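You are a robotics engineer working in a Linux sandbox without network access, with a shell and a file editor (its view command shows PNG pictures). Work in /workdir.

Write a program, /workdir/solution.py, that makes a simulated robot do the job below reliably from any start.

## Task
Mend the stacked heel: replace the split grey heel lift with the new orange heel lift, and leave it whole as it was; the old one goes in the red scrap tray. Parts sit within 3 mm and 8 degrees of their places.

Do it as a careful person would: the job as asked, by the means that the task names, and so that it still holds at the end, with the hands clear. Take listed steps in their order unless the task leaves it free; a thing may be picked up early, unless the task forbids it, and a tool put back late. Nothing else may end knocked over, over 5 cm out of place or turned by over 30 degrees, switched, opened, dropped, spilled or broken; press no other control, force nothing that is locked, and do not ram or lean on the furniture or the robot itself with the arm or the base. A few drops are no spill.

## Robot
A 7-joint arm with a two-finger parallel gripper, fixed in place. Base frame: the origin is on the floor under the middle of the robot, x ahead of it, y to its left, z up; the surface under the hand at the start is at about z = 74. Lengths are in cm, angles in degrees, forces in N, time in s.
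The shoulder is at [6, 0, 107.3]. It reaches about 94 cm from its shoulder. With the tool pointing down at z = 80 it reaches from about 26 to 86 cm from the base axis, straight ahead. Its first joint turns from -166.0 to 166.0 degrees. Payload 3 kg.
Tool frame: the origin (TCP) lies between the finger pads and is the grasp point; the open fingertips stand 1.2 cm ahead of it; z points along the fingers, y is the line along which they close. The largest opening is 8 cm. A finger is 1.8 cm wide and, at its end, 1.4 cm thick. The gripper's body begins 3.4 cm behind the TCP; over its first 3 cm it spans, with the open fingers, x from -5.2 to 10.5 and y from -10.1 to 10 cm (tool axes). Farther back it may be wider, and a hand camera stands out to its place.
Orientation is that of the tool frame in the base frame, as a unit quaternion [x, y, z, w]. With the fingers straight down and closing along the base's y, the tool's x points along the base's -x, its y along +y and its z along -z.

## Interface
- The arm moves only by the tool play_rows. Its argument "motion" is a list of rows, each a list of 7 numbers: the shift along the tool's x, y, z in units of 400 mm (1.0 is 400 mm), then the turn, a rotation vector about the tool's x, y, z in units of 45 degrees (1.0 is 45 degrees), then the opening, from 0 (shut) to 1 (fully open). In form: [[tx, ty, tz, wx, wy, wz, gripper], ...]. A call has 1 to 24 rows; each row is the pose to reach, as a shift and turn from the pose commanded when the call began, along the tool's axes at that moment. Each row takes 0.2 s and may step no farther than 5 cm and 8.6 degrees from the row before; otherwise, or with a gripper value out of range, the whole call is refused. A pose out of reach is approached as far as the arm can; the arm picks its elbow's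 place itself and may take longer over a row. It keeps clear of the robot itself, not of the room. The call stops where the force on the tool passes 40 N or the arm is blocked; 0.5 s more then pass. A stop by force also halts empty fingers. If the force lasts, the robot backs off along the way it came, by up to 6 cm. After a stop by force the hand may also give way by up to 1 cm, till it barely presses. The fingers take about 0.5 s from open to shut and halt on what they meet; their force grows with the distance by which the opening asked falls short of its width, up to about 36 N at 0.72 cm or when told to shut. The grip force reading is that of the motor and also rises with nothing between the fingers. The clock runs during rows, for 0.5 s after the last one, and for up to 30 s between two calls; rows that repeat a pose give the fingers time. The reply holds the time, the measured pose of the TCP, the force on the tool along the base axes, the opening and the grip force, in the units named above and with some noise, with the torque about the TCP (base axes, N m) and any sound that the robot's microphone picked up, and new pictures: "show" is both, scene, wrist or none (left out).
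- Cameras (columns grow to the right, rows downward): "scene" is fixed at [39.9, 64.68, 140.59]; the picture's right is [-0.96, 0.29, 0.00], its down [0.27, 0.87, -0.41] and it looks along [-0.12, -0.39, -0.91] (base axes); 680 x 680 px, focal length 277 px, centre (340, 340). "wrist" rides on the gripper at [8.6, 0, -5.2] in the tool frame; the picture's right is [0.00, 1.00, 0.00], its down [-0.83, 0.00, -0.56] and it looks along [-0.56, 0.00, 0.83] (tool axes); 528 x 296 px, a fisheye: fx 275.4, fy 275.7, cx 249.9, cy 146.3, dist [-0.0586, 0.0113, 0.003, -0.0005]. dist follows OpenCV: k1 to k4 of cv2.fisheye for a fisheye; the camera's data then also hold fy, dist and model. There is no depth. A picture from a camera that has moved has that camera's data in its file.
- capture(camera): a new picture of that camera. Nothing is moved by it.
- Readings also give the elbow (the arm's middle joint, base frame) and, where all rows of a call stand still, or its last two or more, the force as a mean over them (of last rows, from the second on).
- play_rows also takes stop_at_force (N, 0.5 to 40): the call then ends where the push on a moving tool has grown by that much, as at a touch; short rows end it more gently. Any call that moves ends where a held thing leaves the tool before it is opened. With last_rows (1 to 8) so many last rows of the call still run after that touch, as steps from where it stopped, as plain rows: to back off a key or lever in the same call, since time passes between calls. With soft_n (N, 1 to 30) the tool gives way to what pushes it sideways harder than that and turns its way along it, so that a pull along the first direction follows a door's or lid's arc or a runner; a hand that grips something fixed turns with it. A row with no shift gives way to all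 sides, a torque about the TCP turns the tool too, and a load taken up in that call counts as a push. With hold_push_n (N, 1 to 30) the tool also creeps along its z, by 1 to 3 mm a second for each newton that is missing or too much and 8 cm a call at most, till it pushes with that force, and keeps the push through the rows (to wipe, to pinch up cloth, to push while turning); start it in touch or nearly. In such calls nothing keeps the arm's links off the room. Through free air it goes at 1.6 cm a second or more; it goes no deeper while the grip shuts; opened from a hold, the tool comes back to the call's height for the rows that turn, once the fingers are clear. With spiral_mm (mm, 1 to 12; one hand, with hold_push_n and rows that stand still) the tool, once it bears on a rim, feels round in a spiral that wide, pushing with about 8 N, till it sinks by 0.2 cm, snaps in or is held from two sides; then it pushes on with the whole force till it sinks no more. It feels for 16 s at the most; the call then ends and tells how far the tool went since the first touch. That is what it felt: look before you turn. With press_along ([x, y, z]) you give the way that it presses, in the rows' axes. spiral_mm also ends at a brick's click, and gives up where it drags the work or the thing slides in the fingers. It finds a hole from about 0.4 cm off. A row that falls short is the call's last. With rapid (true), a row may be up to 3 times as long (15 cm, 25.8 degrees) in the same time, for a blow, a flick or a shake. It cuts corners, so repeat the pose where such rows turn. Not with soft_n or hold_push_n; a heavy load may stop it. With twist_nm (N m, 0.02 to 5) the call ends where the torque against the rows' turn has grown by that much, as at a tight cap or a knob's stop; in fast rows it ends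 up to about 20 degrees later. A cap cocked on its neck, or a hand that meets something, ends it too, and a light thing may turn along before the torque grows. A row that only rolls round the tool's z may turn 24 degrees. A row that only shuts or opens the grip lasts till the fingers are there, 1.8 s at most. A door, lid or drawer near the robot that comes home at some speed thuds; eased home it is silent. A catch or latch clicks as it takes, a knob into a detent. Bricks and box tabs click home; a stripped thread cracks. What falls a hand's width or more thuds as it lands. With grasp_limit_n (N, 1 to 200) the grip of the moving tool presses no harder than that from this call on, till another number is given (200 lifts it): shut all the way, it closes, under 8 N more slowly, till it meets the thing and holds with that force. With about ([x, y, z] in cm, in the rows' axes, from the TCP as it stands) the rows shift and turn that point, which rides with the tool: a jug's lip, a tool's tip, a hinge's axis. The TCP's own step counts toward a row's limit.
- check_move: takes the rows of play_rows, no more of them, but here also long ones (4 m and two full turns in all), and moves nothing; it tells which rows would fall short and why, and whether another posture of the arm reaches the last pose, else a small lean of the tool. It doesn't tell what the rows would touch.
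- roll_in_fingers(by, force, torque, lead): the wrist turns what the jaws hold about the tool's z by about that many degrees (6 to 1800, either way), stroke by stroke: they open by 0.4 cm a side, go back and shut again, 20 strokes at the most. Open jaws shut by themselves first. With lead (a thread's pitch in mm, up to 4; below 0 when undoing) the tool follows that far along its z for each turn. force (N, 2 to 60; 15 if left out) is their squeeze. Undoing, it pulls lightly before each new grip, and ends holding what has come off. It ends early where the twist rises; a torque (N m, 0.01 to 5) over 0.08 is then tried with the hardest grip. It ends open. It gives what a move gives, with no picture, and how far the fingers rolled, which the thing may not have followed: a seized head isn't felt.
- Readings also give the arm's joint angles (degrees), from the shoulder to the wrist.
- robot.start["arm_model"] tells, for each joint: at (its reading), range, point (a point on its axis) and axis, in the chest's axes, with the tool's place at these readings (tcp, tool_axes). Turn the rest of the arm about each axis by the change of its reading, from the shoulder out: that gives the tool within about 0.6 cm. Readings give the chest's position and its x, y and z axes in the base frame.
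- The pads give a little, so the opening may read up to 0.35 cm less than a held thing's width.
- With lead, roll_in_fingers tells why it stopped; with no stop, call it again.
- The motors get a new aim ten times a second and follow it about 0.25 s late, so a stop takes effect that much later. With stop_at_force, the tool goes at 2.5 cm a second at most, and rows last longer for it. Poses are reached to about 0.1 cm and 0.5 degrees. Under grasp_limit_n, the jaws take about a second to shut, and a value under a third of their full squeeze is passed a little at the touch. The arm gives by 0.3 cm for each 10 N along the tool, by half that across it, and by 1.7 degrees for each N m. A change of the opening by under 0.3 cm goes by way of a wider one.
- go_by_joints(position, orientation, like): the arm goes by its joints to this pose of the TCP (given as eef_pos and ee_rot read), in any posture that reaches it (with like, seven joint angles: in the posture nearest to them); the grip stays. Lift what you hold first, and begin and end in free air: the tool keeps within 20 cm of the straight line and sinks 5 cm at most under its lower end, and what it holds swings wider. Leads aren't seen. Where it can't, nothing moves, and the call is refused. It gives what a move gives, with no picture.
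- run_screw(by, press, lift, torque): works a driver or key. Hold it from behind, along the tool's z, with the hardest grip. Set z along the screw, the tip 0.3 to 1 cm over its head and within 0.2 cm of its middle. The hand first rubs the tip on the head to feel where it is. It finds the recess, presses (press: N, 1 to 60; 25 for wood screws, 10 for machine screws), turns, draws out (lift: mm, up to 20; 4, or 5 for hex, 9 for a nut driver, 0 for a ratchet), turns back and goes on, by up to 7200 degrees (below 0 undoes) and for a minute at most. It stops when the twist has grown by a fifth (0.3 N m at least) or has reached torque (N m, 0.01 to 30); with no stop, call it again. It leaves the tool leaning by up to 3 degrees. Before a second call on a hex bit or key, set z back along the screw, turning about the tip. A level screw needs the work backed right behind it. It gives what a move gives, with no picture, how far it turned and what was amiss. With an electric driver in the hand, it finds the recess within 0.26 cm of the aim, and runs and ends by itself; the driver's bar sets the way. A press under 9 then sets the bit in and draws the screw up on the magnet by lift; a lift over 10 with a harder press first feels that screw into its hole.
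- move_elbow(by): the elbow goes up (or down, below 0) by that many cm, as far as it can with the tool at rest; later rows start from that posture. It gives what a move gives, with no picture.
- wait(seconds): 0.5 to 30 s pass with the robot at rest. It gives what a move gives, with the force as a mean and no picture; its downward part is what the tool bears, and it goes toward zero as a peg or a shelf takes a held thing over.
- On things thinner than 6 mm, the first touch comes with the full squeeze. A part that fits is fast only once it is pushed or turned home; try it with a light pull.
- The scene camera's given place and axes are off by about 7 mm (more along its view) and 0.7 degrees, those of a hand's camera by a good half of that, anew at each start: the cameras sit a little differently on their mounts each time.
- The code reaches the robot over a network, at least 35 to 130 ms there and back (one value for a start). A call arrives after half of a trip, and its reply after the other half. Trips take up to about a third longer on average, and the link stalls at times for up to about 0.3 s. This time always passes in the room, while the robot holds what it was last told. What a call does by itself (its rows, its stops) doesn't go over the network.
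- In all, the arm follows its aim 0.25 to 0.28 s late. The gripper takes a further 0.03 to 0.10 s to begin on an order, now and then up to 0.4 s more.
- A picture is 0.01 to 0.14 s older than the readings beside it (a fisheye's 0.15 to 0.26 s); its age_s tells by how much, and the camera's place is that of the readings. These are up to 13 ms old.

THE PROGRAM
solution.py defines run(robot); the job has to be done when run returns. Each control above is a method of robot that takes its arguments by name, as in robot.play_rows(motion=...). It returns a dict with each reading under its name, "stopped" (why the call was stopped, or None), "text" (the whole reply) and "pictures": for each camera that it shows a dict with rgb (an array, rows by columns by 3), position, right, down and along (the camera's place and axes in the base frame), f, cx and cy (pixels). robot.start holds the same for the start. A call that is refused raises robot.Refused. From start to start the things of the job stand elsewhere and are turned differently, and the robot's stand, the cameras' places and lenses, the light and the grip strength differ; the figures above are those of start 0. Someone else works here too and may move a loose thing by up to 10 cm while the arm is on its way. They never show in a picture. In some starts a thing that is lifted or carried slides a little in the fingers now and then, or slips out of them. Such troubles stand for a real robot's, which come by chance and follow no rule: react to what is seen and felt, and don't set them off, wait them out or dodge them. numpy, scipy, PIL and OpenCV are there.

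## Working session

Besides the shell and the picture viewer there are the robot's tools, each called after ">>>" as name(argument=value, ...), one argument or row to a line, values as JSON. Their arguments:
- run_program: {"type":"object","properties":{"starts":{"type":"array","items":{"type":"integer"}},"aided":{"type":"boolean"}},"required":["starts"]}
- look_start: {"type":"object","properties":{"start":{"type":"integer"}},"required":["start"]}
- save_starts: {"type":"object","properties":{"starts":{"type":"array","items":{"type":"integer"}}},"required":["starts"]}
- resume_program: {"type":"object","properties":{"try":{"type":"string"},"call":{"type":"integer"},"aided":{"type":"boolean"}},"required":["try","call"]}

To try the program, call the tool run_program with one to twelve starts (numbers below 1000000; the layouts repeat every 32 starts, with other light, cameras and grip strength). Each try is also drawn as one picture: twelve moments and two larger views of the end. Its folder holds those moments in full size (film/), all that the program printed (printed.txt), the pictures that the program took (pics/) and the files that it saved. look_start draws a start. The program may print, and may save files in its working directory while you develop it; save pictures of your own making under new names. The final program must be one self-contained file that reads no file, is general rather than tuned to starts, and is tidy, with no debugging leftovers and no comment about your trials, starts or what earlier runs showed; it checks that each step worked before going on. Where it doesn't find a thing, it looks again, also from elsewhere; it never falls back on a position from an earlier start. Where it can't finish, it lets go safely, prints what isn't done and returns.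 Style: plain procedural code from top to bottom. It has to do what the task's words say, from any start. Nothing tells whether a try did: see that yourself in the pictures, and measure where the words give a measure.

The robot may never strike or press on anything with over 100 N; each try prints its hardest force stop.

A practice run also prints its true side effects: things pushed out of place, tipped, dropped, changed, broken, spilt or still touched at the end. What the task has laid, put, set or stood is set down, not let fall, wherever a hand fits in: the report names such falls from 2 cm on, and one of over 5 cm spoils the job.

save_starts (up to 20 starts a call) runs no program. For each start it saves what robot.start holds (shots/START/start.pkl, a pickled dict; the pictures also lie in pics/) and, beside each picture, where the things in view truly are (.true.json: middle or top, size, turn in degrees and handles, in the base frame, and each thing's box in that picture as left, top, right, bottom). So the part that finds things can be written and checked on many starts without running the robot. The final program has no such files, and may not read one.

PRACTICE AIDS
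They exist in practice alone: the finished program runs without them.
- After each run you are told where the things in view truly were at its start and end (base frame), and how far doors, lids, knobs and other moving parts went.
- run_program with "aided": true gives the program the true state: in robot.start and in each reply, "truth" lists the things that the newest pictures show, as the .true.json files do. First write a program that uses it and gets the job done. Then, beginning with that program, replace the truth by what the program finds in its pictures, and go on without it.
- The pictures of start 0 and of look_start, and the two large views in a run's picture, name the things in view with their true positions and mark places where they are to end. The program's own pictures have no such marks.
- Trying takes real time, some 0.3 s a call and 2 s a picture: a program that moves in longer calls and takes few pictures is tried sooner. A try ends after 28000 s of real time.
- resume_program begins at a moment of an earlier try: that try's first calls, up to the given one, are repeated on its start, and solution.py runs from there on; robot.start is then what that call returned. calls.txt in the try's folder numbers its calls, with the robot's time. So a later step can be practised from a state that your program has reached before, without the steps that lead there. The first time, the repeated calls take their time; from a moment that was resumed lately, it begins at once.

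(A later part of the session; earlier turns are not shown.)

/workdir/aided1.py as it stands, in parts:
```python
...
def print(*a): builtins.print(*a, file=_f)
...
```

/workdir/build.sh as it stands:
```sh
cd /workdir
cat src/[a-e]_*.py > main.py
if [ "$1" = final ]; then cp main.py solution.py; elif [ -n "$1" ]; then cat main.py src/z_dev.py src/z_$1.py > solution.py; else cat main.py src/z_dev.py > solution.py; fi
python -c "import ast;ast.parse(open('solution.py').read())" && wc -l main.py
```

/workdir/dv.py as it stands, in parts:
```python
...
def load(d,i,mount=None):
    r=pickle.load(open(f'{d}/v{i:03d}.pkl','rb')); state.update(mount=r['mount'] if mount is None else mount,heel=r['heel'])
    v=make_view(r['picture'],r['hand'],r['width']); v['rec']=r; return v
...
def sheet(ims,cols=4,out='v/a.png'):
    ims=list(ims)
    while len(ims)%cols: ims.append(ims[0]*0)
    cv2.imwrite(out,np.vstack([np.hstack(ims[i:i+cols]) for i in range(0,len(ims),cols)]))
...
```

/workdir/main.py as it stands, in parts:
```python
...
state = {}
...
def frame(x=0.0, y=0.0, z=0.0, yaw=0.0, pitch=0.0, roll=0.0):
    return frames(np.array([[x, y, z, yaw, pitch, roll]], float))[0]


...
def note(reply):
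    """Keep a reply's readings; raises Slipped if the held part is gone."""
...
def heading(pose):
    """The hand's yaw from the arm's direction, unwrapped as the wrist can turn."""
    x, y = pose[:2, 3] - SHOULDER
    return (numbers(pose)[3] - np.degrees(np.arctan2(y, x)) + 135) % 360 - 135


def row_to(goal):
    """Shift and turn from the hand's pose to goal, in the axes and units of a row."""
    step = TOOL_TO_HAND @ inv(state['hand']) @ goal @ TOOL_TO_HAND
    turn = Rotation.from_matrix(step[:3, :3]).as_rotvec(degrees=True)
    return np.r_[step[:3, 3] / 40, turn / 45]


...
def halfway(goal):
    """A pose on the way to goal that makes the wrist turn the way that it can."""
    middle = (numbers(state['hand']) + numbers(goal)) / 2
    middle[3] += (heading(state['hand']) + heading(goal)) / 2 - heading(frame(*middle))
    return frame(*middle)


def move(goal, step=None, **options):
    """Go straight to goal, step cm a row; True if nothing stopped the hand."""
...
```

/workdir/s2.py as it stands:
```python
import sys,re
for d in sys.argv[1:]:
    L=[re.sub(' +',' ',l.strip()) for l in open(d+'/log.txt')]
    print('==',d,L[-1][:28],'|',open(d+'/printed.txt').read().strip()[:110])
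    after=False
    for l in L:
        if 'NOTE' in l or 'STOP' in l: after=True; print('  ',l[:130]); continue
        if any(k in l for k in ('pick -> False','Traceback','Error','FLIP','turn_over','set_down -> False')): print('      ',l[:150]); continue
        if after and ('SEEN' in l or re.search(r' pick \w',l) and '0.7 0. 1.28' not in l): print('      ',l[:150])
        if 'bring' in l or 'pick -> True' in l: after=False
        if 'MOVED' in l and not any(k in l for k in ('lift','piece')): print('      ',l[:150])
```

```bash
cd /workdir && python s2.py runs/014_start{9,12,14,17,28,29,30,31,33} | cut -c1-150
```

```text
== runs/014_start9 657.1 END real 1105 s heel [ | The heel is mended and the split lift is in the scrap tray.
   73.6 STOP stopped in row 12: the held thing left the tool; the commanded pose is now the measured one [38.27, 29.88, 91.75] 0.0
       84.1 SEEN rubber [-10.66 -7.41 -14.82 0.09 0. 0. ] err [-0.04 -0.02 0.12 0.24] tilt 0
   146.4 NOTE drop brown [-13.26 19.85 2.79 0.13 -0.11 -0.04]
       158.2 SEEN brown [-13.98 19.83 -14.83 -0.25 0. 0. ] err [-0.06 -0.01 0.09 -0.1 ] tilt 0
   182.7 NOTE drop grey [ 2.43 -6.9 2.96 -21.25 0.31 0.18]
       205.5 SEEN grey [ 1.14 -6.36 -13.05 14.08 -3.68 18.35] err [0.02 0.05 0.07 0.23] tilt 161
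       205.5 pick grey [ 0.15 -0.32 1.44 60. -12. 0. ] 6.56 gap 0.44
   227.1 NOTE drop grey [ 1.25 -8.18 2.99 71.98 -29.81 6.8 ]
       249.1 SEEN grey [ 1.14 -7.4 -13.21 12.72 -2.58 14.72] err [-0.04 0.08 0.01 -0.13] tilt 165
       249.1 pick grey [ 0.25 -0.15 1.28 60. 0. 0. ] 6.56 gap 0.41
   312.5 NOTE drop grey [ -7.81 -22.24 3. -22.42 0.05 -0.22]
       323.6 SEEN grey [-12.74 -20.59 -14.86 -6.61 0. 0. ] err [ 0.03 -0.04 0.06 -0.46] tilt 180
   416.8 NOTE drop orange [ 5.6 -10.47 2.99 0.13 -0.41 0.08]
       431.0 SEEN orange [ 6.52 -12.07 -13.66 -7.84 -4.68 -5.38] err [-0.03 -0.03 -0.04 -0.68] tilt 7
       431.0 pick orange [ 0.25 0.15 1.28 120. 0. 0. ] 6.56 gap 0.58
   567.9 STOP stopped in row 9: the held thing left the tool; the commanded pose is now the measured one [23.84, 43.71, 86.74] 0.0
       580.5 SEEN cream [-14.23 9.98 -14.81 0.15 0. 0. ] err [-0.01 -0.04 0.11 0.31] tilt 0
== runs/014_start12 421.7 END real 776 s heel [4 | The heel is mended and the split lift is in the scrap tray.
   71.5 NOTE drop rubber [-2.78 -2.51 2.9 0.09 -0.13 0.32]
       84.0 SEEN rubber [ 0.02 -0.03 0.12 0.12 0. 0. ] err [ 0.02 -0.04 0.06 0.2 ] tilt 0
   133.3 NOTE drop cream [-13.23 9.93 2.75 -0.06 -0.24 0.27]
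       145.2 SEEN cream [-13.64 9.95 -14.83 -0.31 0. 0. ] err [ 0.02 0.02 0.09 -0.23] tilt 0
   167.0 NOTE drop brown [-13.31 0.02 2.76 -0.27 -0.34 0.23]
       178.2 SEEN brown [-10.95 0.05 -14.87 0.38 0. 0. ] err [ 0.05 -0.05 0.05 0.46] tilt 0
   201.4 NOTE drop grey [ 8.5 -28.68 3.02 -89.86 -0.66 -0.1 ]
       216.7 SEEN grey [ 8.45 -28.04 -13.55 -91.29 0. 0. ] err [ 0.04 -0.01 0.07 -0.21] tilt 0
   266.5 NOTE drop orange [ 8.49 -17.04 2.8 0.05 0.12 0.3 ]
       276.5 SEEN orange [ 7.97 -17.02 -13.18 0.16 0. 0. ] err [-0.01 0.02 0.04 0.24] tilt 0
== runs/014_start14 501.4 END real 943 s heel [7 | The heel is mended and the split lift is in the scrap tray.
   74.5 NOTE drop rubber [-12.05 -9.34 3. 0.34 -0.11 -0. ]
       85.6 SEEN rubber [-11.18 -5.77 -14.8 -20.32 0. 0. ] err [ 0.02 -0.01 0.15 -0.32] tilt 0
   111.3 NOTE drop cream [-13.37 10.01 2.73 -0. -0.11 0.23]
       122.1 SEEN cream [-14.16 10. -14.77 0.08 0. 0. ] err [ 0.01 -0.02 0.16 0.08] tilt 0
   146.2 NOTE drop brown [-13.23 20.15 2.71 -0.34 -0.11 0.34]
       157.4 SEEN brown [-14.11 20.14 -14.81 -0.23 0. 0. ] err [-0.01 0.02 0.12 -0.23] tilt 0
   175.5 NOTE drop grey [ 0.78 -0.11 2.73 -0. 0.34 0. ]
       190.4 SEEN grey [-0.11 -0.01 -2.1 0.1 0. 0. ] err [-0.06 -0.03 0.13 -0.9 ] tilt 0
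   207.4 NOTE drop grey [ 3.27 -9.54 2.98 -30.02 0.17 0.19]
       230.5 SEEN grey [ 1.26 -6.59 -13.05 0.1 0.46 18.28] err [ 0. -0.01 0.08 0.1 ] tilt 162
       230.5 pick grey [ -0.07 -0.2 1.44 90. -12. 0. ] 5.92 gap 0.54
== runs/014_start17 585.5 END real 1020 s heel [ | The heel is mended and the split lift is in the scrap tray.
   70.4 STOP stopped in row 12: the held thing left the tool; the commanded pose is now the measured one [38.29, 43.76, 91.69] 1.06
       80.6 SEEN rubber [-12.98 -9.12 -14.82 -1.57 0. 0. ] err [0.03 0.06 0.14 0.43] tilt 0
   271.1 NOTE drop brown [-13.43 -0.02 -2.43 0.65 -0.11 -0.04]
       282.0 SEEN brown [-14.2 -0.03 -14.87 0.59 0. 0. ] err [0.04 0.03 0.07 0.59] tilt 0
   297.1 NOTE drop brown [-13.4 -0.23 2.93 0.03 -0.08 -0.41]
       307.5 SEEN brown [-14.23 0.18 -14.87 0.58 0. 0. ] err [ 0.02 -0.04 0.07 0.58] tilt 0
   324.6 STOP stopped in row 9: the held thing left the tool; the commanded pose is now the measured one [37.89, 57.54, 91.65] 1.52
       333.8 SEEN brown [-11.06 0.11 -14.89 2.12 0. 0. ] err [0.08 0.02 0.05 0.12] tilt 0
   351.0 NOTE drop brown [-6.23 0.1 2.86 1.16 0.27 0.24]
       360.9 SEEN brown [-11. 0.34 -14.84 3.1 0. 0. ] err [-0. -0.02 0.1 0.1 ] tilt 0
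   379.3 NOTE drop brown [-6.17 0.15 2.91 1.92 -0.06 -0.15]
       388.3 SEEN brown [-10.78 0.37 -14.85 4.41 0. 0. ] err [ 0.07 -0. 0.09 0.41] tilt 0
   441.2 NOTE drop cream [-13.23 10.12 2.94 0.54 0.23 0.34]
       452.1 SEEN cream [-14.03 10.15 -14.81 3.37 0. 0. ] err [-0.01 0.03 0.13 0.37] tilt 0
   468.7 STOP stopped in row 3: the held thing left the tool; the commanded pose is now the measured one [25.22, 58.26, 91.78] 1.28
       479.0 SEEN cream [-14.79 10.16 -14.82 5.41 0. 0. ] err [-0.05 0.04 0.12 0.41] tilt 0
   496.6 STOP stopped in row 10: the held thing left the tool; the commanded pose is now the measured one [35.01, 59.68, 91.95] 1.28
       506.8 SEEN cream [-10.04 6.65 -14.81 3.01 0. 0. ] err [-0.04 -0. 0.13 0.01] tilt 0
== runs/014_start28 476.3 END real 895 s heel [3 | The heel is mended and the split lift is in the scrap tray.
   71.3 NOTE drop rubber [-6.26 -5.03 2.9 -0.3 0.17 0.19]
       91.0 FLIP [-1.16 -0.98] 165
       91.0 SEEN rubber [ -5.7 -5.16 -14.05 -102.75 3.21 14.54] err [0.01 0.04 0.11 0.22] tilt 165
   147.9 NOTE drop brown [-13.49 10.06 -1.4 0.06 0.11 0.04]
       159.2 SEEN brown [-13.64 10.25 -14.82 4.94 0. 0. ] err [-0.04 0. 0.12 -0.09] tilt 0
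   187.6 NOTE drop grey [ 8.63 -29.6 -1.49 -90. 1.25 -0.27]
       203.4 SEEN grey [ 8.79 -27.68 -13.49 -90. 0. 0. ] err [-0.02 0.03 0.15 -0.02] tilt 0
   235.4 NOTE drop orange [ 8.47 -17.11 -2.56 -0.2 -0.19 0.17]
       246.9 SEEN orange [ 7.84 -17.08 -13.12 0.28 0. 0. ] err [ 0.01 -0.05 0.12 0.26] tilt 0
   270.3 NOTE drop orange [ 0.62 -0.06 2.24 0.06 0.39 -0.34]
       285.2 SEEN orange [-0.04 0.08 -2.1 -0.53 0. 0. ] err [-0.08 -0. 0.14 -0.56] tilt 0
       364.4 FLIP [-1.08 -0.86] 165
       398.9 FLIP [-1.14 -1.27] 180
       411.1 turn_over
   416.4 STOP stopped in row 9: the held thing left the tool; the commanded pose is now the measured one [35.45, 46.56, 92.26] 1.0
       432.1 SEEN rubber [-10.75 -7.01 -14.83 31.35 0. 0. ] err [-0.01 0.05 0.13 0.32] tilt 0
== runs/014_start29 430.3 END real 774 s heel [7 | The heel is mended and the split lift is in the scrap tray.
   265.1 NOTE drop orange [ 0.3 0.03 2.12 0.5 -0. 0.23]
       276.7 SEEN orange [-0.11 -0.02 -2.12 -0.36 0. 0. ] err [-0.08 -0.02 0.1 -0.29] tilt 0
       368.7 pick -> False
   403.6 NOTE drop rubber [ 0.55 -0.08 1.36 0.16 0.12 -0.57]
       414.5 SEEN rubber [-0.02 0.02 0.12 -0. 0. 0. ] err [-0.02 0.02 0.06 0.07] tilt 0
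== runs/014_start30 446.2 END real 858 s heel [2 | The heel is mended and the split lift is in the scrap tray.
   68.4 NOTE drop rubber [-10.94 -8.41 2.89 0. -0.18 0.42]
       83.3 SEEN rubber [ -8.51 -6.37 -14.78 0.95 0. 0. ] err [-0.03 0.06 0.18 -0.03] tilt 0
   138.2 NOTE drop brown [-13.28 20.1 2.97 0. -0.11 -0.04]
       148.6 SEEN brown [-12.7 18.12 -14.81 -0.17 0. 0. ] err [-0.02 0.01 0.13 -0.14] tilt 0
   243.7 NOTE drop orange [ 0.75 -0.05 2.86 0.15 -0.06 -0.15]
       258.4 SEEN orange [-0.06 -0.03 -2.17 0. 0. 0. ] err [-0.02 -0.04 0.07 0.03] tilt 0
   319.5 NOTE drop cream [-9.88 7.51 2.8 -0.36 -0.19 0.17]
       329.7 SEEN cream [-13.88 9.94 -14.82 -0.42 0. 0. ] err [-0. 0.03 0.12 0.6 ] tilt 0
   379.9 NOTE drop rubber [-7.79 -6.33 -8.21 1.13 -0.11 -0.04]
       391.3 SEEN rubber [ -8.96 -6.51 -13.9 -0.9 0. 0. ] err [-0.48 -0.08 1.06 -1.87] tilt 0
       406.8 pick -> False
       409.4 SEEN rubber [ -8.53 -6.42 -14.78 0.97 0. 0. ] err [-0.05 0. 0.18 -0. ] tilt 0
== runs/014_start31 397.2 END real 740 s heel [3 | The heel is mended and the split lift is in the scrap tray.
   69.0 STOP stopped in row 12: the held thing left the tool; the commanded pose is now the measured one [31.38, 38.3, 91.86] 1.2
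       79.0 SEEN rubber [-11.76 -5.54 -14.8 0.41 0. 0. ] err [-0.01 -0.01 0.15 0.41] tilt 0
   97.1 NOTE drop cream [ 0.64 0.06 2.93 -0.07 -0.11 -0.04]
       110.9 SEEN cream [-0.09 0.02 -0.69 -0.16 0. 0. ] err [-0.04 -0.03 0.14 -0.17] tilt 0
   122.9 NOTE drop cream [-3.97 3.42 2.85 0.03 -0.11 -0.04]
       139.0 SEEN cream [ 0.14 15.1 -14.36 -12.65 0. 0. ] err [ 0.17 0.09 -0.33 -0.65] tilt 180
   316.4 NOTE drop cream [ 0.63 -0.03 1.41 0.18 -0.04 0.11]
       330.0 SEEN cream [-0.12 -0.01 -0.68 0.15 0. 0. ] err [-0. 0.01 0.15 0.15] tilt 180
   349.4 NOTE drop rubber [-11.07 -5.57 -4.05 0.29 -0.15 0.06]
       359.3 SEEN rubber [-11.7 -5.77 -14.81 0.11 0. 0. ] err [-0.02 -0.02 0.14 0.11] tilt 0
== runs/014_start33 506.9 END real 924 s heel [3 | The heel is mended and the split lift is in the scrap tray.
   107.2 NOTE drop cream [-13.15 9.84 -2.69 -0.24 0.19 -0.17]
       118.7 SEEN cream [-13.95 9.93 -14.8 -0.04 0. 0. ] err [-0.05 -0.04 0.14 0.22] tilt 0
   136.4 NOTE drop brown [-3.48 0.09 3.23 0.02 -0.04 0.11]
       150.4 SEEN brown [-0.01 0.07 -1.45 -0.58 -0.13 -0.5 ] err [-0.05 -0. 0.09 -0.31] tilt 0
   171.9 NOTE drop brown [-13.3 0.15 -1.5 0.53 0.21 0.09]
       199.0 SEEN brown [-22.82 0.01 -14.83 -4.69 0. 0. ] err [-0.03 0.05 0.11 -0.42] tilt 0
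   224.2 NOTE drop grey [ 2.98 -8.41 2.89 -25.7 -0.32 -0.17]
       243.8 SEEN grey [ 1.48 -6.52 -13.05 14.84 -4.01 17.53] err [0.01 0.04 0.09 0.1 ] tilt 162
       243.8 pick grey [ 0.15 -0.32 1.44 60. -12. 0. ] 6.56 gap 0.59
   457.0 NOTE drop rubber [-9.76 -7.62 2.92 0.12 0.04 -0.11]
       466.1 SEEN rubber [-13.98 -10.05 -14.83 -0.31 0. 0. ] err [-0.02 0. 0.13 -0.04] tilt 0
```

```bash
cd /workdir && grep -A22 "bring grey" runs/014_start10/log.txt | cut -c1-170; grep -A60 "bring grey" runs/014_start10/log.txt | tail -38 | grep -v "fit v" | cut -c1-170;  grep -A40 "NOTE drop grey" runs/014_start8/log.txt | cut -c1-190
```

```text
 287.4  bring grey scrap is_scrapped
 287.4    sight grey
 292.5      fit v31 grey [ 0.07  0.07 -2.17  1.23  0.    0.  ] 0.80 grey [-0.33 -0.07 -0.12] err [-0.03 -0.01  0.07  0.27] 0
 292.5      fit v31 grey [ 0.08  0.07 -2.19  1.28 -0.36 -0.07] 0.82 grey [-0.33 -0.07 -0.12] err [-0.01 -0.01  0.05  0.31] 0
 292.5    SEEN grey [ 0.07  0.07 -2.17  1.23  0.    0.  ] err [-0.03 -0.01  0.07  0.27] tilt 0
 292.5    is_scrapped grey -> False
 292.5    pick grey [0.7  0.   1.28 0.   0.   0.  ] 5.44 gap 0.31
 299.9    lower free left 0.02 [ 0.71 -0.   -0.8  -0.22 -0.03  0.36] [0.5, -0.1, 0.6]
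 301.5    shut 5.34 [ 0.7   0.   -0.81 -0.22 -0.03  0.36] [0.6, -0.8, 0.0]
 303.4    pick -> True
 303.4    scrap
 309.6      fit v32 grey H[-0.61 -0.01 -1.34  1.21 -0.46 -0.42] 0.90 grey [-0.45 -0.07 -0.08] err [ 0.04  0.03  0.07 -0.04] 0
 309.6      spot_tray v32 -> [  8.58 -29.   -13.95  86.71   0.     0.  ]
 315.0      fit v33 grey H[-0.62 -0.   -1.33  1.33 -0.22 -0.5 ] 0.92 grey [-0.65 -0.04 -0.05] err [ 0.   -0.03  0.05  0.32] 1
 315.0      spot_tray v33 -> None
 315.0      find_tray
 320.8        spot_tray v34 -> [  7.73 -29.51 -13.95  11.99   0.     0.  ]
 324.6      fit v35 grey H[-0.61 -0.   -1.34  1.26 -0.43 -0.42] 0.89 grey [-0.47 -0.06 -0.07] err [0.03 0.02 0.07 0.08] 0
 324.6      spot_tray v35 -> [  8.86 -29.05 -13.95  89.78   0.     0.  ]
 330.1      fit v36 grey H[-0.62 -0.   -1.33  1.18 -0.27 -0.63] 0.96 grey [-0.63 -0.04 -0.05] err [0.03 0.04 0.02 0.41] 1
 330.1      spot_tray v36 -> None
 330.1      find_tray
 335.9        spot_tray v37 -> [  8.05 -29.06 -13.95  80.74   0.     0.  ]
 292.5    pick grey [0.7  0.   1.28 0.   0.   0.  ] 5.44 gap 0.31
 299.9    lower free left 0.02 [ 0.71 -0.   -0.8  -0.22 -0.03  0.36] [0.5, -0.1, 0.6]
 301.5    shut 5.34 [ 0.7   0.   -0.81 -0.22 -0.03  0.36] [0.6, -0.8, 0.0]
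 303.4    pick -> True
 303.4    scrap
 309.6      spot_tray v32 -> [  8.58 -29.   -13.95  86.71   0.     0.  ]
 315.0      spot_tray v33 -> None
 315.0      find_tray
 320.8        spot_tray v34 -> [  7.73 -29.51 -13.95  11.99   0.     0.  ]
 324.6      spot_tray v35 -> [  8.86 -29.05 -13.95  89.78   0.     0.  ]
 330.1      spot_tray v36 -> None
 330.1      find_tray
 335.9        spot_tray v37 -> [  8.05 -29.06 -13.95  80.74   0.     0.  ]
 340.4      spot_tray v38 -> None
 340.4      find_tray
 345.5        spot_tray v39 -> [  7.5  -29.62 -13.95  12.14   0.     0.  ]
 348.9      spot_tray v40 -> [  8.91 -29.11 -13.95  89.84   0.     0.  ]
 354.6      spot_tray v41 -> None
 354.6      find_tray
 360.0        spot_tray v42 -> [  7.96 -29.07 -13.95  81.25   0.     0.  ]
 364.8      spot_tray v43 -> None
 364.8  stand_clear
 364.8    park
 372.9      clutter v44 [-14.     0.   -14.85   0.     0.     0.  ] -> 0.00
 372.9      set_down [-14.     0.   -14.85   0.     0.     0.  ]
 378.1        lower free left 0.07 [-13.02   0.03 -12.52   0.04   1.83   0.39] [-0.7, -0.3, -0.1]
 380.2        lower touch left 1.23 [-13.04  -0.04 -13.26   0.04   1.83   0.39] [0.5, 0.2, 0.7]
 382.6      set_down -> True
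 384.7  END real 811 s heel [33.44 67.42 88.91 45.04  0.    0.  ] mount [ -8.02   0.12   4.82  89.98   0.23 145.01]
 190.4      NOTE drop grey [  8.47 -28.74   2.8  -90.37  -0.21   0.09]
 191.6    sight grey
 191.6      search grey
 196.6        fit v22 grey [  7.3  -25.42 -13.7   12.98   0.     0.  ] 0.46 grey [-0.57 -0.03 -0.09] err [  0.16   0.01  -1.85 102.55] 38
 196.6        fit v22 grey [  7.24 -25.45 -13.54  12.89   0.71  -0.78] 0.47 grey [-0.56 -0.03 -0.09] err [  0.19  -0.05  -1.69 102.46] 38
 196.6        fit v22 grey [  0.98   0.46 -14.19  -7.18   0.     0.  ] 0.45 rubber [-1.18 -0.22 -0.12] err [-25.76  -6.11  -2.34  82.39] 38
 196.6        fit v22 grey [   9.46  -24.49  -14.98 -119.92    0.      0.  ] 0.62 grey [-0.45 -0.04 -0.1 ] err [ -0.75   2.18  -3.13 -30.35] 38
 196.6        fit v22 grey [   9.47  -24.49  -15.06 -116.4     5.96   -2.3 ] 0.69 grey [-0.44 -0.04 -0.1 ] err [ -0.75   2.19  -3.21 -26.83] 38
 196.6      search -> v22
 207.3      fit v23 grey [   8.73  -25.22  -14.98 -114.53    0.      0.  ] 0.55 grey [-0.52 -0.05 -0.09] err [ -0.02   1.44  -3.13 -24.96] 38
 207.3      fit v23+ grey [   9.6   -24.4   -15.35 -117.32    7.72   -0.72] 0.48 grey [-0.31 -0.05 -0.1 ] err [ -0.84   2.32  -3.5  -27.75] 38
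 207.3      fit v23 grey [  8.   -25.47 -14.23 -32.1    0.     0.  ] 0.46 grey [-0.47 -0.05 -0.1 ] err [ 0.21  0.71 -2.38 57.47] 38
 207.3      fit v23 grey [  7.87 -25.56 -13.92 -26.31   5.07  -8.12] 0.51 grey [-0.45 -0.05 -0.1 ] err [ 0.3   0.58 -2.07 63.26] 38
 207.3      fit v23 grey [ 10.15 -23.71 -13.88 -50.22   0.     0.  ] 0.42 grey [-0.35  0.   -0.09] err [-1.52  2.87 -2.03 39.36] 38
 207.3      fit v23 grey [  9.55 -24.92 -14.9  -46.56 -24.24 -22.81] 0.50 grey [-0.38 -0.06 -0.1 ] err [-0.32  2.27 -3.05 43.01] 38
 207.3      fit v23 grey [  3.73   0.83 -13.81 -38.14   0.     0.  ] 0.34 rubber [-1.59 -0.2  -0.08] err [-26.11  -3.36  -1.96  51.43] 38
 207.3      search grey
 217.9        fit v24 grey [  8.18 -25.37 -13.33 175.01   0.     0.  ] 0.51 grey [-0.46 -0.04 -0.09] err [  0.12   0.89  -1.48 -95.42] 38
 217.9        fit v24 grey [  8.1  -25.27 -12.97 176.1   -2.31 -10.77] 0.58 grey [-0.47 -0.04 -0.09] err [  0.02   0.82  -1.12 -94.33] 38
 217.9        fit v24 grey [   9.75  -25.2   -15.65 -126.86    0.      0.  ] 0.54 grey [-0.41 -0.04 -0.1 ] err [ -0.04   2.47  -3.8  -37.29] 38
 217.9        fit v24 grey [   9.93  -25.18  -16.   -124.86    2.02   -2.21] 0.61 grey [-0.44 -0.04 -0.1 ] err [ -0.06   2.64  -4.15 -35.29] 38
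 224.6        fit v25 grey [   8.83  -25.18  -13.95 -179.36    0.      0.  ] 0.46 grey [-0.51 -0.04 -0.09] err [ -0.07   1.55  -2.1  -89.79] 38
 224.6        fit v25 grey [   8.8   -25.47  -13.72 -179.8    -5.41  -27.69] 0.68 grey [-0.56 -0.04 -0.09] err [  0.22   1.51  -1.87 -90.23] 38
 224.6        fit v25 grey [  6.28 -25.16 -13.74   0.92   0.     0.  ] 0.48 grey [-0.49 -0.02 -0.09] err [-0.11 -1.01 -1.89 90.49] 38
 224.6        fit v25 grey [  7.09 -25.5  -13.61  -0.45  15.86  25.67] 0.65 grey [-0.53 -0.04 -0.09] err [ 0.24 -0.2  -1.76 89.12] 38
 232.5        fit v26 grey [  7.75 -26.23 -14.24 -42.07   0.     0.  ] 0.36 grey [-0.71  0.05 -0.09] err [ 0.98  0.45 -2.39 47.5 ] 38
 232.5        fit v26 grey [  8.01 -26.31 -14.3  -36.47  12.38  19.74] 0.43 grey [-0.7  -0.03 -0.08] err [ 1.06  0.72 -2.45 53.1 ] 38
 232.5        fit v26 grey [ 21.34  -2.26  -0.56 -29.65   0.     0.  ] 0.39 grey [-0.09 -0.1  -0.19] err [-22.89  14.22  11.29  59.92] 38
 232.5        fit v26 grey [ 20.75  -1.09  -1.05 -27.65  20.09  -0.16] 0.49 grey [-0.61 -0.08 -0.19] err [-24.07  13.64  10.8   61.92] 38
 241.5        fit v27 grey [  9.05 -24.51 -14.03 -36.03   0.     0.  ] 0.51 grey [-0.46 -0.04 -0.09] err [-0.73  1.76 -2.18 53.54] 38
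 241.5        fit v27 grey [  9.04 -24.51 -14.03 -35.55  -1.6   -0.21] 0.50 grey [-0.44 -0.05 -0.09] err [-0.74  1.76 -2.18 54.02] 38
 241.5        fit v27 grey [   8.09  -25.4   -13.11 -176.92    0.      0.  ] 0.50 grey [-0.43 -0.04 -0.09] err [  0.14   0.8   -1.26 -87.35] 38
 241.5        fit v27 grey [   8.    -25.38  -13.01 -175.79    0.01  -11.24] 0.58 grey [-0.45 -0.04 -0.09] err [  0.13   0.72  -1.16 -86.22] 38
 241.5        fit v27 grey [  10.68  -21.42  -14.38 -176.93    0.      0.  ] 0.57 grey [-0.37 -0.04 -0.07] err [ -3.81   3.42  -2.53 -87.36] 38
 241.5        fit v27 grey [ 10.65 -21.32 -14.4  174.85   2.09   7.32] 0.59 grey [-0.4  -0.04 -0.07] err [ -3.91   3.39  -2.55 -95.58] 38
 252.0        fit v28 grey [   9.26  -27.07  -14.62 -178.66    0.      0.  ] 0.41 sole [-0.61  0.1  -0.1 ] err [  1.83   1.96  -2.77 -89.09] 38
 252.0        fit v28 grey [  4.05 -29.78 -13.81 -39.31   0.     0.  ] 0.38 cream [-0.3   0.04 -0.08] err [ 4.5  -3.27 -1.96 50.26] 38
 256.1        fit v29 grey [  6.96 -26.51 -15.02 -27.87   0.     0.  ] 0.42 brown [-0.86  0.34 -0.01] err [ 1.25 -0.33 -3.17 61.7 ] 38
 261.0        fit v30 grey [ 10.72 -26.35 -14.29  21.11   0.     0.  ] 0.43 grey [-0.47 -0.01 -0.1 ] err [  1.12   3.42  -2.44 110.68] 38
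 261.0        fit v30 grey [ 10.96 -25.25 -13.84  16.15 -12.04  28.2 ] 0.64 grey [-0.47 -0.02 -0.1 ] err [  0.01   3.67  -1.99 105.72] 38
 261.0        fit v30 grey [  4.51 -29.81 -13.3   68.84   0.     0.  ] 0.38 cream [-0.2   0.05 -0.09] err [  4.53  -2.81  -1.45 158.41] 38
```

```bash
cd /workdir && awk '$1>=534 && $1<=752' runs/014_start11/log.txt | grep -v "fit v" | cut -c1-165 | sed 's/  */ /g' | head -90; awk '$1>=398 && $1<=417' runs/014_start28/log.txt | cut -c1-165 | sed 's/  */ /g';  awk '$1>=352 && $1<=372' runs/014_start29/log.txt | cut -c1-165 | sed 's/  */ /g'
```

```text
 534.7 FLIP [-1.11 -1.12] 180
 534.7 SEEN rubber [-14.02 -10.1 -14.83 -89.59 0. 0. ] err [ 0.07 -0. 0.12 0.55] tilt 180
 534.7 pick rubber [ 2. -0. 1.52 180. -20. 0. ] 4.70 gap 0.52
 544.6 lower free left -0.02 [-14. -12.12 -13.44 90.48 -20.14 0.01] [0.4, -0.1, 1.0]
 545.8 shut 4.58 [-14.01 -12.12 -13.43 90.51 -20.08 -0.15] [-0.4, -0.5, -0.1]
 546.9 pick -> True
 546.9 turn_over
 552.4 clutter v52 [-14. -10. -14.85 -0. 0. 0. ] -> 0.00
 558.3 STOP stopped in row 8: the held thing left the tool; the commanded pose is now the measured one [39.9, 30.8, 80.84] 0.01
 559.6 sight rubber
 559.6 search rubber
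 566.2 search -> v53
 574.4 MOVED rubber top piece [44.3 30.5 74.8] [42.8 31.2 74.5] -2.0 178
 575.2 MOVED rubber top piece [42.8 31.2 74.5] [38.4 33. 74.4] -4.0 180
 585.7 FLIP [-0.47 -0.46] 180
 585.7 SEEN rubber [-10.84 -7.76 -14.82 -49.17 0. 0. ] err [ 0.07 0.01 0.13 -0.03] tilt 180
 585.7 pick rubber [ 0.32 -0.26 1.28 -130. 0. 0. ] 6.01 gap 0.56
 595.2 STOP stopped in row 11: the force on the tool passed its limit at 40 N (the readings are from after the stop); the [38.78, 32.6, 75.27] 7.28
 595.2 lower touch left 0.01 [ -10.85 -8.34 -13.63 -179.13 0.15 -0.06] [0.7, 0.0, 0.9]
 597.2 shut 6.19 [ -10.85 -8.33 -13.59 -179.13 0. 0. ] [0.5, 1.3, 0.3]
 598.4 pick -> True
 598.4 park
 603.8 clutter v56 [-14. -10. -14.85 -0. 0. 0. ] -> 0.00
 603.8 set_down [-14. -10. -14.85 -90. 0. 0. ]
 609.1 lower free left 0.07 [-14.38 -10.43 -12.93 139.34 0.48 -0.44] [0.5, -0.2, -0.4]
 611.0 lower touch left 1.27 [-14.34 -10.47 -13.63 139.34 0.48 -0.44] [0.7, -0.1, 0.2]
 613.5 set_down -> True
 613.5 sight rubber
 620.8 FLIP [-0.94 -1.01] 180
 620.8 SEEN rubber [-14.01 -10.15 -14.81 -90.35 0. 0. ] err [ 0.12 0. 0.14 -0.22] tilt 180
 620.8 pick rubber [ 2. -0. 1.52 180. -20. 0. ] 4.70 gap 0.55
 632.9 lower free left -0.05 [-13.97 -12.15 -13.44 89.47 -20.03 -0.12] [-0.3, 0.2, -0.8]
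 634.0 shut 4.6 [-13.98 -12.14 -13.44 89.72 -19.99 -0.05] [-0.4, 0.2, 0.2]
 635.2 pick -> True
 635.2 turn_over
 645.1 clutter v58 [-14. -10. -14.85 -0. 0. 0. ] -> 0.00
 653.8 lower touch left 2.13 [-11.65 -9.84 -9.93 -90.19 54.79 -0.04] [-0.5, 0.0, 0.4]
 654.8 shut 4.62 [-11.73 -9.91 -9.94 -90.31 54.84 -0.27] [-0.1, -0.5, 0.0]
 659.6 MOVED rubber top piece [38.9 31.2 76.8] [42.1 28.3 75.3] -45.0 19
 660.7 MOVED rubber top piece [42.1 28.3 75.3] [42.1 28.2 74.4] -45.0 0
 662.3 sight rubber
 668.4 holes [ 0.03 -0. ] 0
 668.4 SEEN rubber [-11.6 -13.71 -14.8 -89.73 0. 0. ] err [0. 0.02 0.15 0.41] tilt 0
 668.4 pick rubber [0.7 0. 1.28 0. 0. 0. ] 4.70 gap 0.58
 678.4 lower free left 0.02 [-11.64 -14.41 -13.6 -89.65 -0.09 -0.21] [-0.8, -0.3, -0.7]
 679.6 shut 4.63 [-11.63 -14.41 -13.59 -89.55 -0.04 -0.11] [-0.1, 0.0, 0.5]
 680.7 pick -> True
 680.7 thread
 682.7 STOP stopped in row 8: the held thing left the tool; the commanded pose is now the measured one [42.64, 27.75, 84.54] 0.0
 684.1 sight rubber
 684.1 search rubber
 689.0 search -> v60
 697.6 holes [-0.02 0.03] 0
 697.6 SEEN rubber [ -12.49 -12.85 -14.79 -117.38 0. 0. ] err [ 0.05 0.03 0.16 -0.24] tilt 0
 697.6 pick rubber [ 0.32 -0.26 1.28 -130. 0. 0. ] 6.01 gap 0.59
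 706.8 lower free left 0.01 [-12.78 -12.86 -13.6 112.85 0.05 -0.36] [0.1, 0.4, -0.3]
 707.9 shut 6.2 [-12.78 -12.86 -13.61 112.85 0.05 -0.36] [0.3, 0.0, 0.3]
 710.1 STOP stopped in row 3: the held thing left the tool; the commanded pose is now the measured one [40.63, 28.04, 76.47] 0.01
 711.5 sight rubber
 711.5 search rubber
 717.6 search -> v62
 726.2 holes [-0.02 0.01] 0
 726.2 SEEN rubber [ -12.28 -12.7 -14.79 -117.85 0. 0. ] err [0. 0.09 0.16 0.28] tilt 0
 726.2 pick rubber [ 0.32 -0.26 1.28 -130. 0. 0. ] 6.01 gap 0.59
 736.3 lower free left 0.13 [-12.61 -12.92 -13.48 112.13 -0.27 -0.18] [-0.7, 0.2, -0.5]
 738.0 shut 6.2 [-12.61 -12.92 -13.49 112.13 -0.25 -0.07] [0.6, 0.3, -0.2]
 739.2 pick -> True
 739.2 park
 745.6 clutter v64 [-14. -10. -14.85 -0. 0. 0. ] -> 0.00
 745.6 set_down [-14. -10. -14.85 -45. 0. 0. ]
 748.6 heard: thud
 748.6 STOP stopped in row 9: the held thing left the tool; the commanded pose is now the measured one [38.25, 29.02, 81.39] 0.0
 750.0 sight rubber
 750.0 search rubber
 750.0 stand_clear
 398.9 fit v42 rubber [-13.98 -10.01 -14.83 -90.49 0. 0. ] 1.00 rubber [-1.2 -0.14 -0.23] err [ 0.06 -0.02 0.13 -0.52] 180
 398.9 FLIP [-1.14 -1.27] 180
 398.9 SEEN rubber [-13.98 -10.01 -14.83 -90.49 0. 0. ] err [ 0.06 -0.02 0.13 -0.52] tilt 180
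 398.9 pick rubber [ 2. -0. 1.52 180. -20. 0. ] 4.70 gap 0.52
 408.5 lower free left 0.01 [-14.07 -11.95 -13.41 89.39 -19.97 0.03] [-0.7, 0.6, 0.5]
 409.9 shut 4.59 [-14.03 -11.93 -13.41 89.39 -19.97 0.03] [0.2, 0.0, -0.7]
 411.1 pick -> True
 411.1 turn_over
 416.4 heard: thud
 416.4 STOP stopped in row 9: the held thing left the tool; the commanded pose is now the measured one [35.45, 46.56, 92.26] 1.0
 352.7 fit v40 rubber [-14.24 -10.06 -14.82 -0.06 0. 0. ] 1.00 rubber [-1.75 -0.16 -0.25] err [-0.03 0.02 0.12 0.02] 0
 352.7 holes [0.02 0.02] 0
 352.7 SEEN rubber [-14.24 -10.06 -14.82 -0.06 0. 0. ] err [-0.03 0.02 0.12 0.02] tilt 0
 352.7 pick rubber [0.7 0. 1.28 0. 0. 0. ] 4.70 gap 0.56
 358.3 MOVED rubber top piece [62.2 13.9 74.4] [64.9 22.4 74.4] 11.0 0
 362.6 lower free left 0.00 [-13.51 -10.17 -13.64 0.16 -0.11 -0. ] [-0.1, 0.2, 0.7]
 365.8 shut 0.0 [-13.51 -10.18 -13.65 0.16 -0.11 -0. ] [-0.3, 0.7, -0.1]
 368.7 pick -> False
 368.7 sight rubber
 371.6 fit v41 rubber [-14.26 -10.62 -14.72 -2.75 0. 0. ] 0.00 cream [-0.1 0.01 0.03] err [ -4.43 -8.33 0.22 -13.67] 0
 371.6 fit v41 rubber [-14.24 -10.06 -14.82 -0.06 0. 0. ] 0.00 cream [-0.08 0.01 0.03] err [ -4.3 -7.79 0.12 -10.98] 0
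 371.6 fit v41 rubber [-11.52 -1.54 -14.85 10.99 0. 0. ] 1.00 rubber [-1.31 -0.18 -0.27] err [-0.01 0.06 0.09 0.07] 0
```

```bash
cd /workdir && python - <<'E'
from dv import *
ims=[]
for d,ids in (('runs/014_start10',(32,33,34)),('runs/014_start8',(22,23,25)),('runs/012_start6',(24,25,26))):
    for i in ids:
        v=load(d,i); ims.append(v['rgb'][...,::-1].copy())
sheet(ims,3)
E
```

```text
(no output)
```

View /workdir/v/a.png

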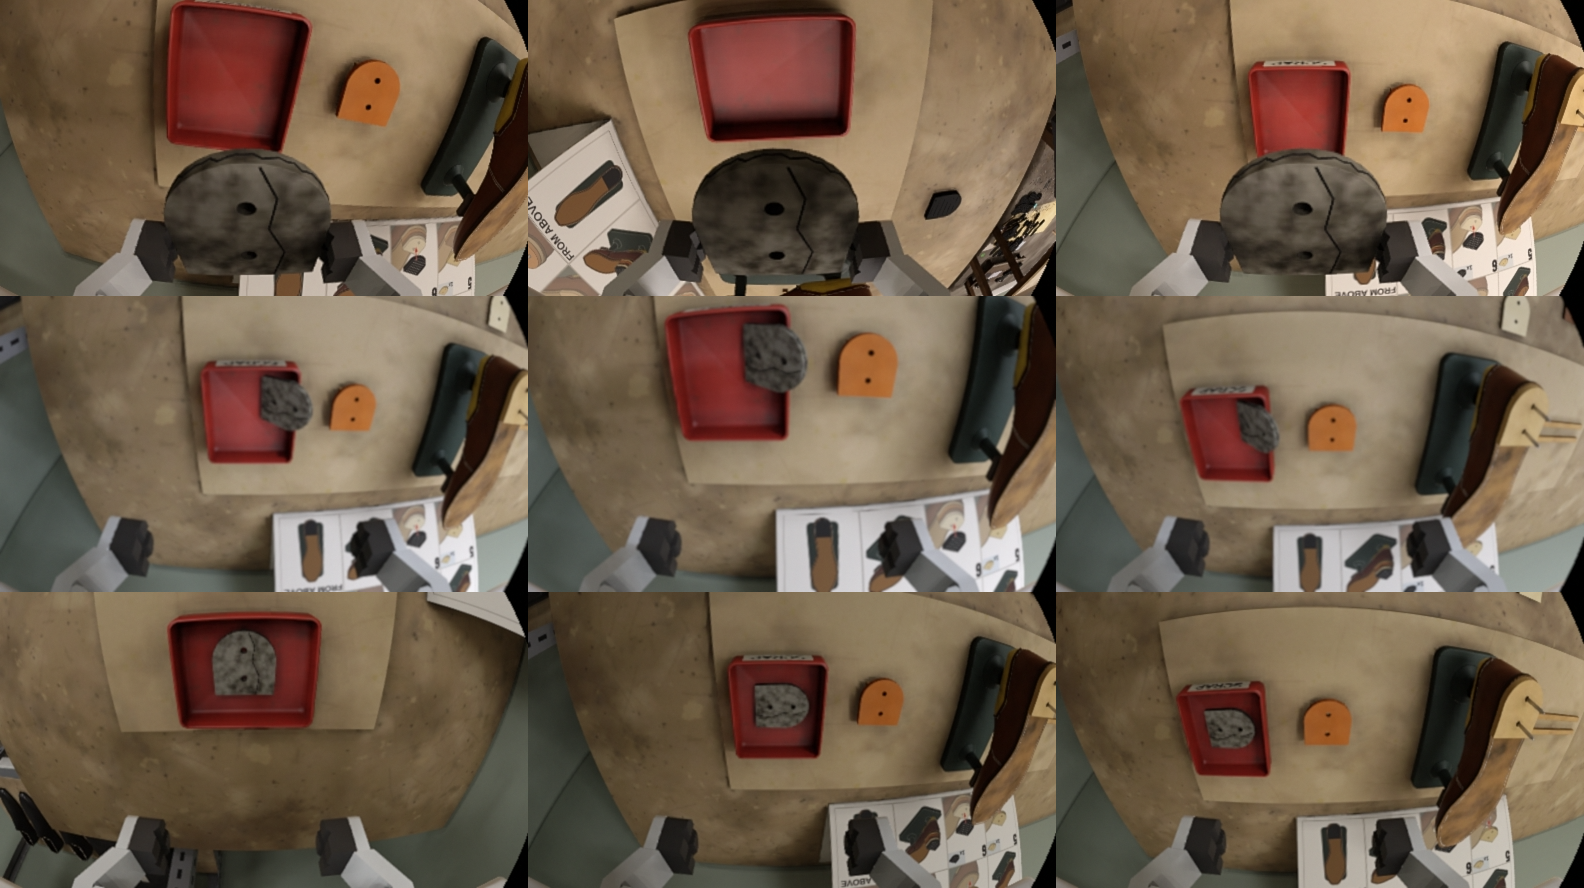

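```bash
cd /workdir && tail -22 runs/014_start11/calls.txt; tail -4 runs/014_start11/log.txt | cut -c1-200; cp solution.py v/keep.py; cat > solution.py <<'E'
import numpy as np
def run(robot):
    s=robot.start; print(s['text'][:900])
    for row in ([0,0,-.3,0,0,0,1],[0,0,0,0,0,1.5,1],[0,0,0,0,0,-1.5,1],[0,0,0,0,0,3,1],[0,0,0,0,0,-3,1]):
        print(row,robot.check_move(motion=[row])['text'])
E
```

```text
475 739.2 s play_rows
476 739.3 s check_move
477 739.3 s check_move
478 742.1 s play_rows
479 744.9 s play_rows
480 745.6 s play_rows
481 748.6 s play_rows
482 750.0 s play_rows
483 750.0 s check_move
484 750.1 s check_move
485 750.1 s check_move
486 750.2 s check_move
487 750.3 s check_move
488 750.3 s check_move
489 750.4 s check_move
490 750.5 s check_move
491 750.5 s check_move
492 750.6 s check_move
493 750.6 s check_move
494 750.7 s check_move
495 750.8 s check_move
496 752.8 s play_rows
 750.0    sight rubber
 750.0      search rubber
 750.0  stand_clear
 752.8  END real 1306 s heel [40.52 46.17 88.9  45.13  0.    0.  ] mount [ -8.37   0.13   5.41  89.66   0.06 145.49]
```

```bash
cd /workdir && cat > src/z_p1.py <<'E'

def _job(robot):
    state.clear()
    state.update(robot=robot, held=None, opening=1.0, latched=True, tray=None, places={}, upturned={}, failed=[])
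    note(robot.start); state['mount'] = np.eye(4)
    heel = state['heel'] = frame(40.52, 46.17, 88.9, 45.13)
    move(frame(38.25, 29.02, 100, 45)); move(frame(38.25, 29.02, 100, 230)); move(frame(38.25, 29.02, 81.4, 230))
    print(heading(state['hand']), state['reply']['text'][:500])
    goal = heel @ frame(-15, -15, 9)
    a, b = row_to(halfway(goal)), row_to(goal); print(a, b)
    ck = lambda *rows: print(robot.check_move(motion=[[*map(float, r), 1.0] for r in rows])['text'])
    ck(a, b); ck(a); ck(b)
    c = b.copy(); c[3:] *= 1 - 8 / norm(b[3:]); ck(a, c); ck(c)
    move(frame(38.25, 29.02, 100, 230))
    for yaw in (180, 120, 60, 0, -40, -55, -65):
        move(frame(38.25, 29.02, 100, yaw)); print(yaw, heading(state['hand']), state['reply']['joint_angles'] if 'joint_angles' in state['reply'] else list(state['reply']))
    print(robot.start['arm_model'])
_run = _job
E
sh build.sh p1
```

```text
1036 main.py
```

>>> run_program(
  starts=[11],
  aided=true,
)

```text
start 11: the program ran to its end; ended at 25 s after 17 calls; force stops 0; side effects: none; picture: runs/015_start11/film.png
truly, at the start (base frame, cm): beige heel lift middle [40.4, 46.1, 86.3], turned 45.0 degrees; new orange heel lift middle [58.1, 39.8, 76.0], turned 45.0 degrees; brown heel lift middle [40.5, 46.2, 87.7], turned 45.0 degrees; cream heel lift middle [40.5, 46.2, 88.4], turned 45.0 degrees; rubber top piece middle [40.6, 46.2, 89.3], turned 45.0 degrees; split grey heel lift middle [40.5, 46.1, 87.0], turned 45.0 degrees; scrap top [67.3, 32.0, 75.3], turned -45.0 degrees; heeling stand middle [46.8, 52.5, 82.1], turned 45.0 degrees; heel board middle [46.8, 52.5, 74.8], turned -45.0 degrees
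truly, at the end (base frame, cm): beige heel lift middle [40.4, 46.1, 86.3], turned 45.0 degrees; new orange heel lift middle [58.1, 39.8, 76.0], turned 45.0 degrees; brown heel lift middle [40.5, 46.2, 87.7], turned 45.0 degrees; cream heel lift middle [40.5, 46.2, 88.4], turned 45.0 degrees; rubber top piece middle [40.6, 46.2, 89.3], turned 45.0 degrees; split grey heel lift middle [40.5, 46.1, 87.0], turned 45.0 degrees; scrap top [67.3, 32.0, 75.3], turned -45.0 degrees; heeling stand middle [46.8, 52.5, 82.1], turned 45.0 degrees; heel board middle [46.8, 52.5, 74.8], turned -45.0 degrees; red scrap tray middle [67.3, 32.0, 76.3], turned -45.0 degrees
last pose)
every row is in reach
every row is in reach
180 137.4864340914462 ['stopped', 'text', 'time_s', 'eef_pos', 'ee_rot', 'contact_force', 'moment', 'width', 'gripper_force', 'joint angles', 'elbow', "joints allow a turn about the tool's z of", 'chest position', 'chest axes', 'truth', 'pictures']
120 78.15844313521578 ['stopped', 'text', 'time_s', 'eef_pos', 'ee_rot', 'contact_force', 'moment', 'width', 'gripper_force', 'joint angles', 'elbow', "joints allow a turn about the tool's z of", 'chest position', 'chest axes', 'truth', 'pictures']
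60 18.1521871967075 ['stopped', 'text', 'time_s', 'eef_pos', 'ee_rot', 'contact_force', 'moment', 'width', 'gripper_force', 'joint angles', 'elbow', "joints allow a turn about the tool's z of", 'chest position', 'chest axes', 'truth', 'pictures']
0 -42.517651865977626 ['stopped', 'text', 'time_s', 'eef_pos', 'ee_rot', 'contact_force', 'moment', 'width', 'gripper_force', 'joint angles', 'elbow', "joints allow a turn about the tool's z of", 'chest position', 'chest axes', 'truth', 'pictures']
-40 -81.79795766261097 ['stopped', 'text', 'time_s', 'eef_pos', 'ee_rot', 'contact_force', 'moment', 'width', 'gripper_force', 'joint angles', 'elbow', "joints allow a turn about the tool's z of", 'chest position', 'chest axes', 'truth', 'pictures']
-55 -97.13066134482258 ['stopped', 'text', 'time_s', 'eef_pos', 'ee_rot', 'contact_force', 'moment', 'width', 'gripper_force', 'joint angles', 'elbow', "joints allow a turn about the tool's z of", 'chest position', 'chest axes', 'truth', 'pictures']
-65 -106.53965497792235 ['stopped', 'text', 'time_s', 'eef_pos', 'ee_rot', 'contact_force', 'moment', 'width', 'gripper_force', 'joint angles', 'elbow', "joints allow a turn about the tool's z of", 'chest position', 'chest axes', 'truth', 'pictures']
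{'at': [55.15, -17.81, -2.9, 136.66, -0.86, 61.19, 52.86], 'range': [[-164.0, 164.0], [-99.0, 99.0], [-164.0, 164.0], [6.0, 174.0], [-164.0, 164.0], [-33.0, 179.0], [-209.0, 119.0]], 'point': [[6.0, 0.0, 0.0], [6.0, 0.0, 0.0], [0.48, -7.93, 30.09], [5.3, -1.73, 32.61], [28.12, 28.17, 21.29], [28.12, 28.17, 21.29], [33.41, 35.18, 10.58]], 'axis': [[0.0, 0.0, 1.0], [-0.8206, 0.5715, 0.0], [-0.1748, -0.251, 0.9521], [-0.792, 0.6103, 0.0155], [0.5286, 0.6982, -0.4828], [-0.7966, 0.6046, 0.0023], [-0.0024, 0.0006, -1.0]], 'slides': [False, False, False, False, False, False, False], 'tcp': [33.39, 35.19, 0.58], 'tool_axes': [[-1.0, 0.0009, 0.0024], [0.0009, 1.0, 0.0006], [-0.0024, 0.0006, -1.0]]}
```

```bash
cd /workdir && head -24 runs/015_start11/printed.txt | cut -c1-330
```

```text
187.5804491619723 time_s: 10.3
eef_pos: [38.1, 28.97, 81.48]
ee_rot: [0.908, 0.42, 0.002, 0.0]
contact_force: [0.2, 0.0, -0.1]
moment: [-0.01, -0.03, -0.01]
width: 7.99
gripper_force: 0.1
joint angles: [76.6, 15.3, -30.0, 149.0, 23.6, 19.0, -204.5]
elbow: [13.74, 13.79, 135.83]
joints allow a turn about the tool's z of: [350.0, -70.0]
chest position: [-0.01, -0.0, 107.29]
chest axes: [[1.0, 0.0, 0.0], [0.0, 1.0, 0.0], [0.0, 0.0, 1.0]]
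[-0.02  0.06 -0.21 -0.   -0.    2.05] [-0.04  0.11 -0.41  0.01  0.   -3.9 ]
would fall short: row 2 (row 2: joint 2, 7 at its end (1 is at the shoulder); short by 3.4 cm and 106.0 degrees; another posture of the arm reaches the last pose)
every row is in reach
would fall short: row 1 (row 1: joint 2, 7 at its end (1 is at the shoulder); short by 10.2 cm and 105.0 degrees; another posture of the arm reaches the last pose)
every row is in reach
every row is in reach
180 137.4864340914462 ['stopped', 'text', 'time_s', 'eef_pos', 'ee_rot', 'contact_force', 'moment', 'width', 'gripper_force', 'joint angles', 'elbow', "joints allow a turn about the tool's z of", 'chest position', 'chest axes', 'truth', 'pictures']
120 78.15844313521578 ['stopped', 'text', 'time_s', 'eef_pos', 'ee_rot', 'contact_force', 'moment', 'width', 'gripper_force', 'joint angles', 'elbow', "joints allow a turn about the tool's z of", 'chest position', 'chest axes', 'truth', 'pictures']
60 18.1521871967075 ['stopped', 'text', 'time_s', 'eef_pos', 'ee_rot', 'contact_force', 'moment', 'width', 'gripper_force', 'joint angles', 'elbow', "joints allow a turn about the tool's z of", 'chest position', 'chest axes', 'truth', 'pictures']
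0 -42.517651865977626 ['stopped', 'text', 'time_s', 'eef_pos', 'ee_rot', 'contact_force', 'moment', 'width', 'gripper_force', 'joint angles', 'elbow', "joints allow a turn about the tool's z of", 'chest position', 'chest axes', 'truth', 'pictures']
-40 -81.79795766261097 ['stopped', 'text', 'time_s', 'eef_pos', 'ee_rot', 'contact_force', 'moment', 'width', 'gripper_force', 'joint angles', 'elbow', "joints allow a turn about the tool's z of", 'chest position', 'chest axes', 'truth', 'pictures']
-55 -97.13066134482258 ['stopped', 'text', 'time_s', 'eef_pos', 'ee_rot', 'contact_force', 'moment', 'width', 'gripper_force', 'joint angles', 'elbow', "joints allow a turn about the tool's z of", 'chest position', 'chest axes', 'truth', 'pictures']
```

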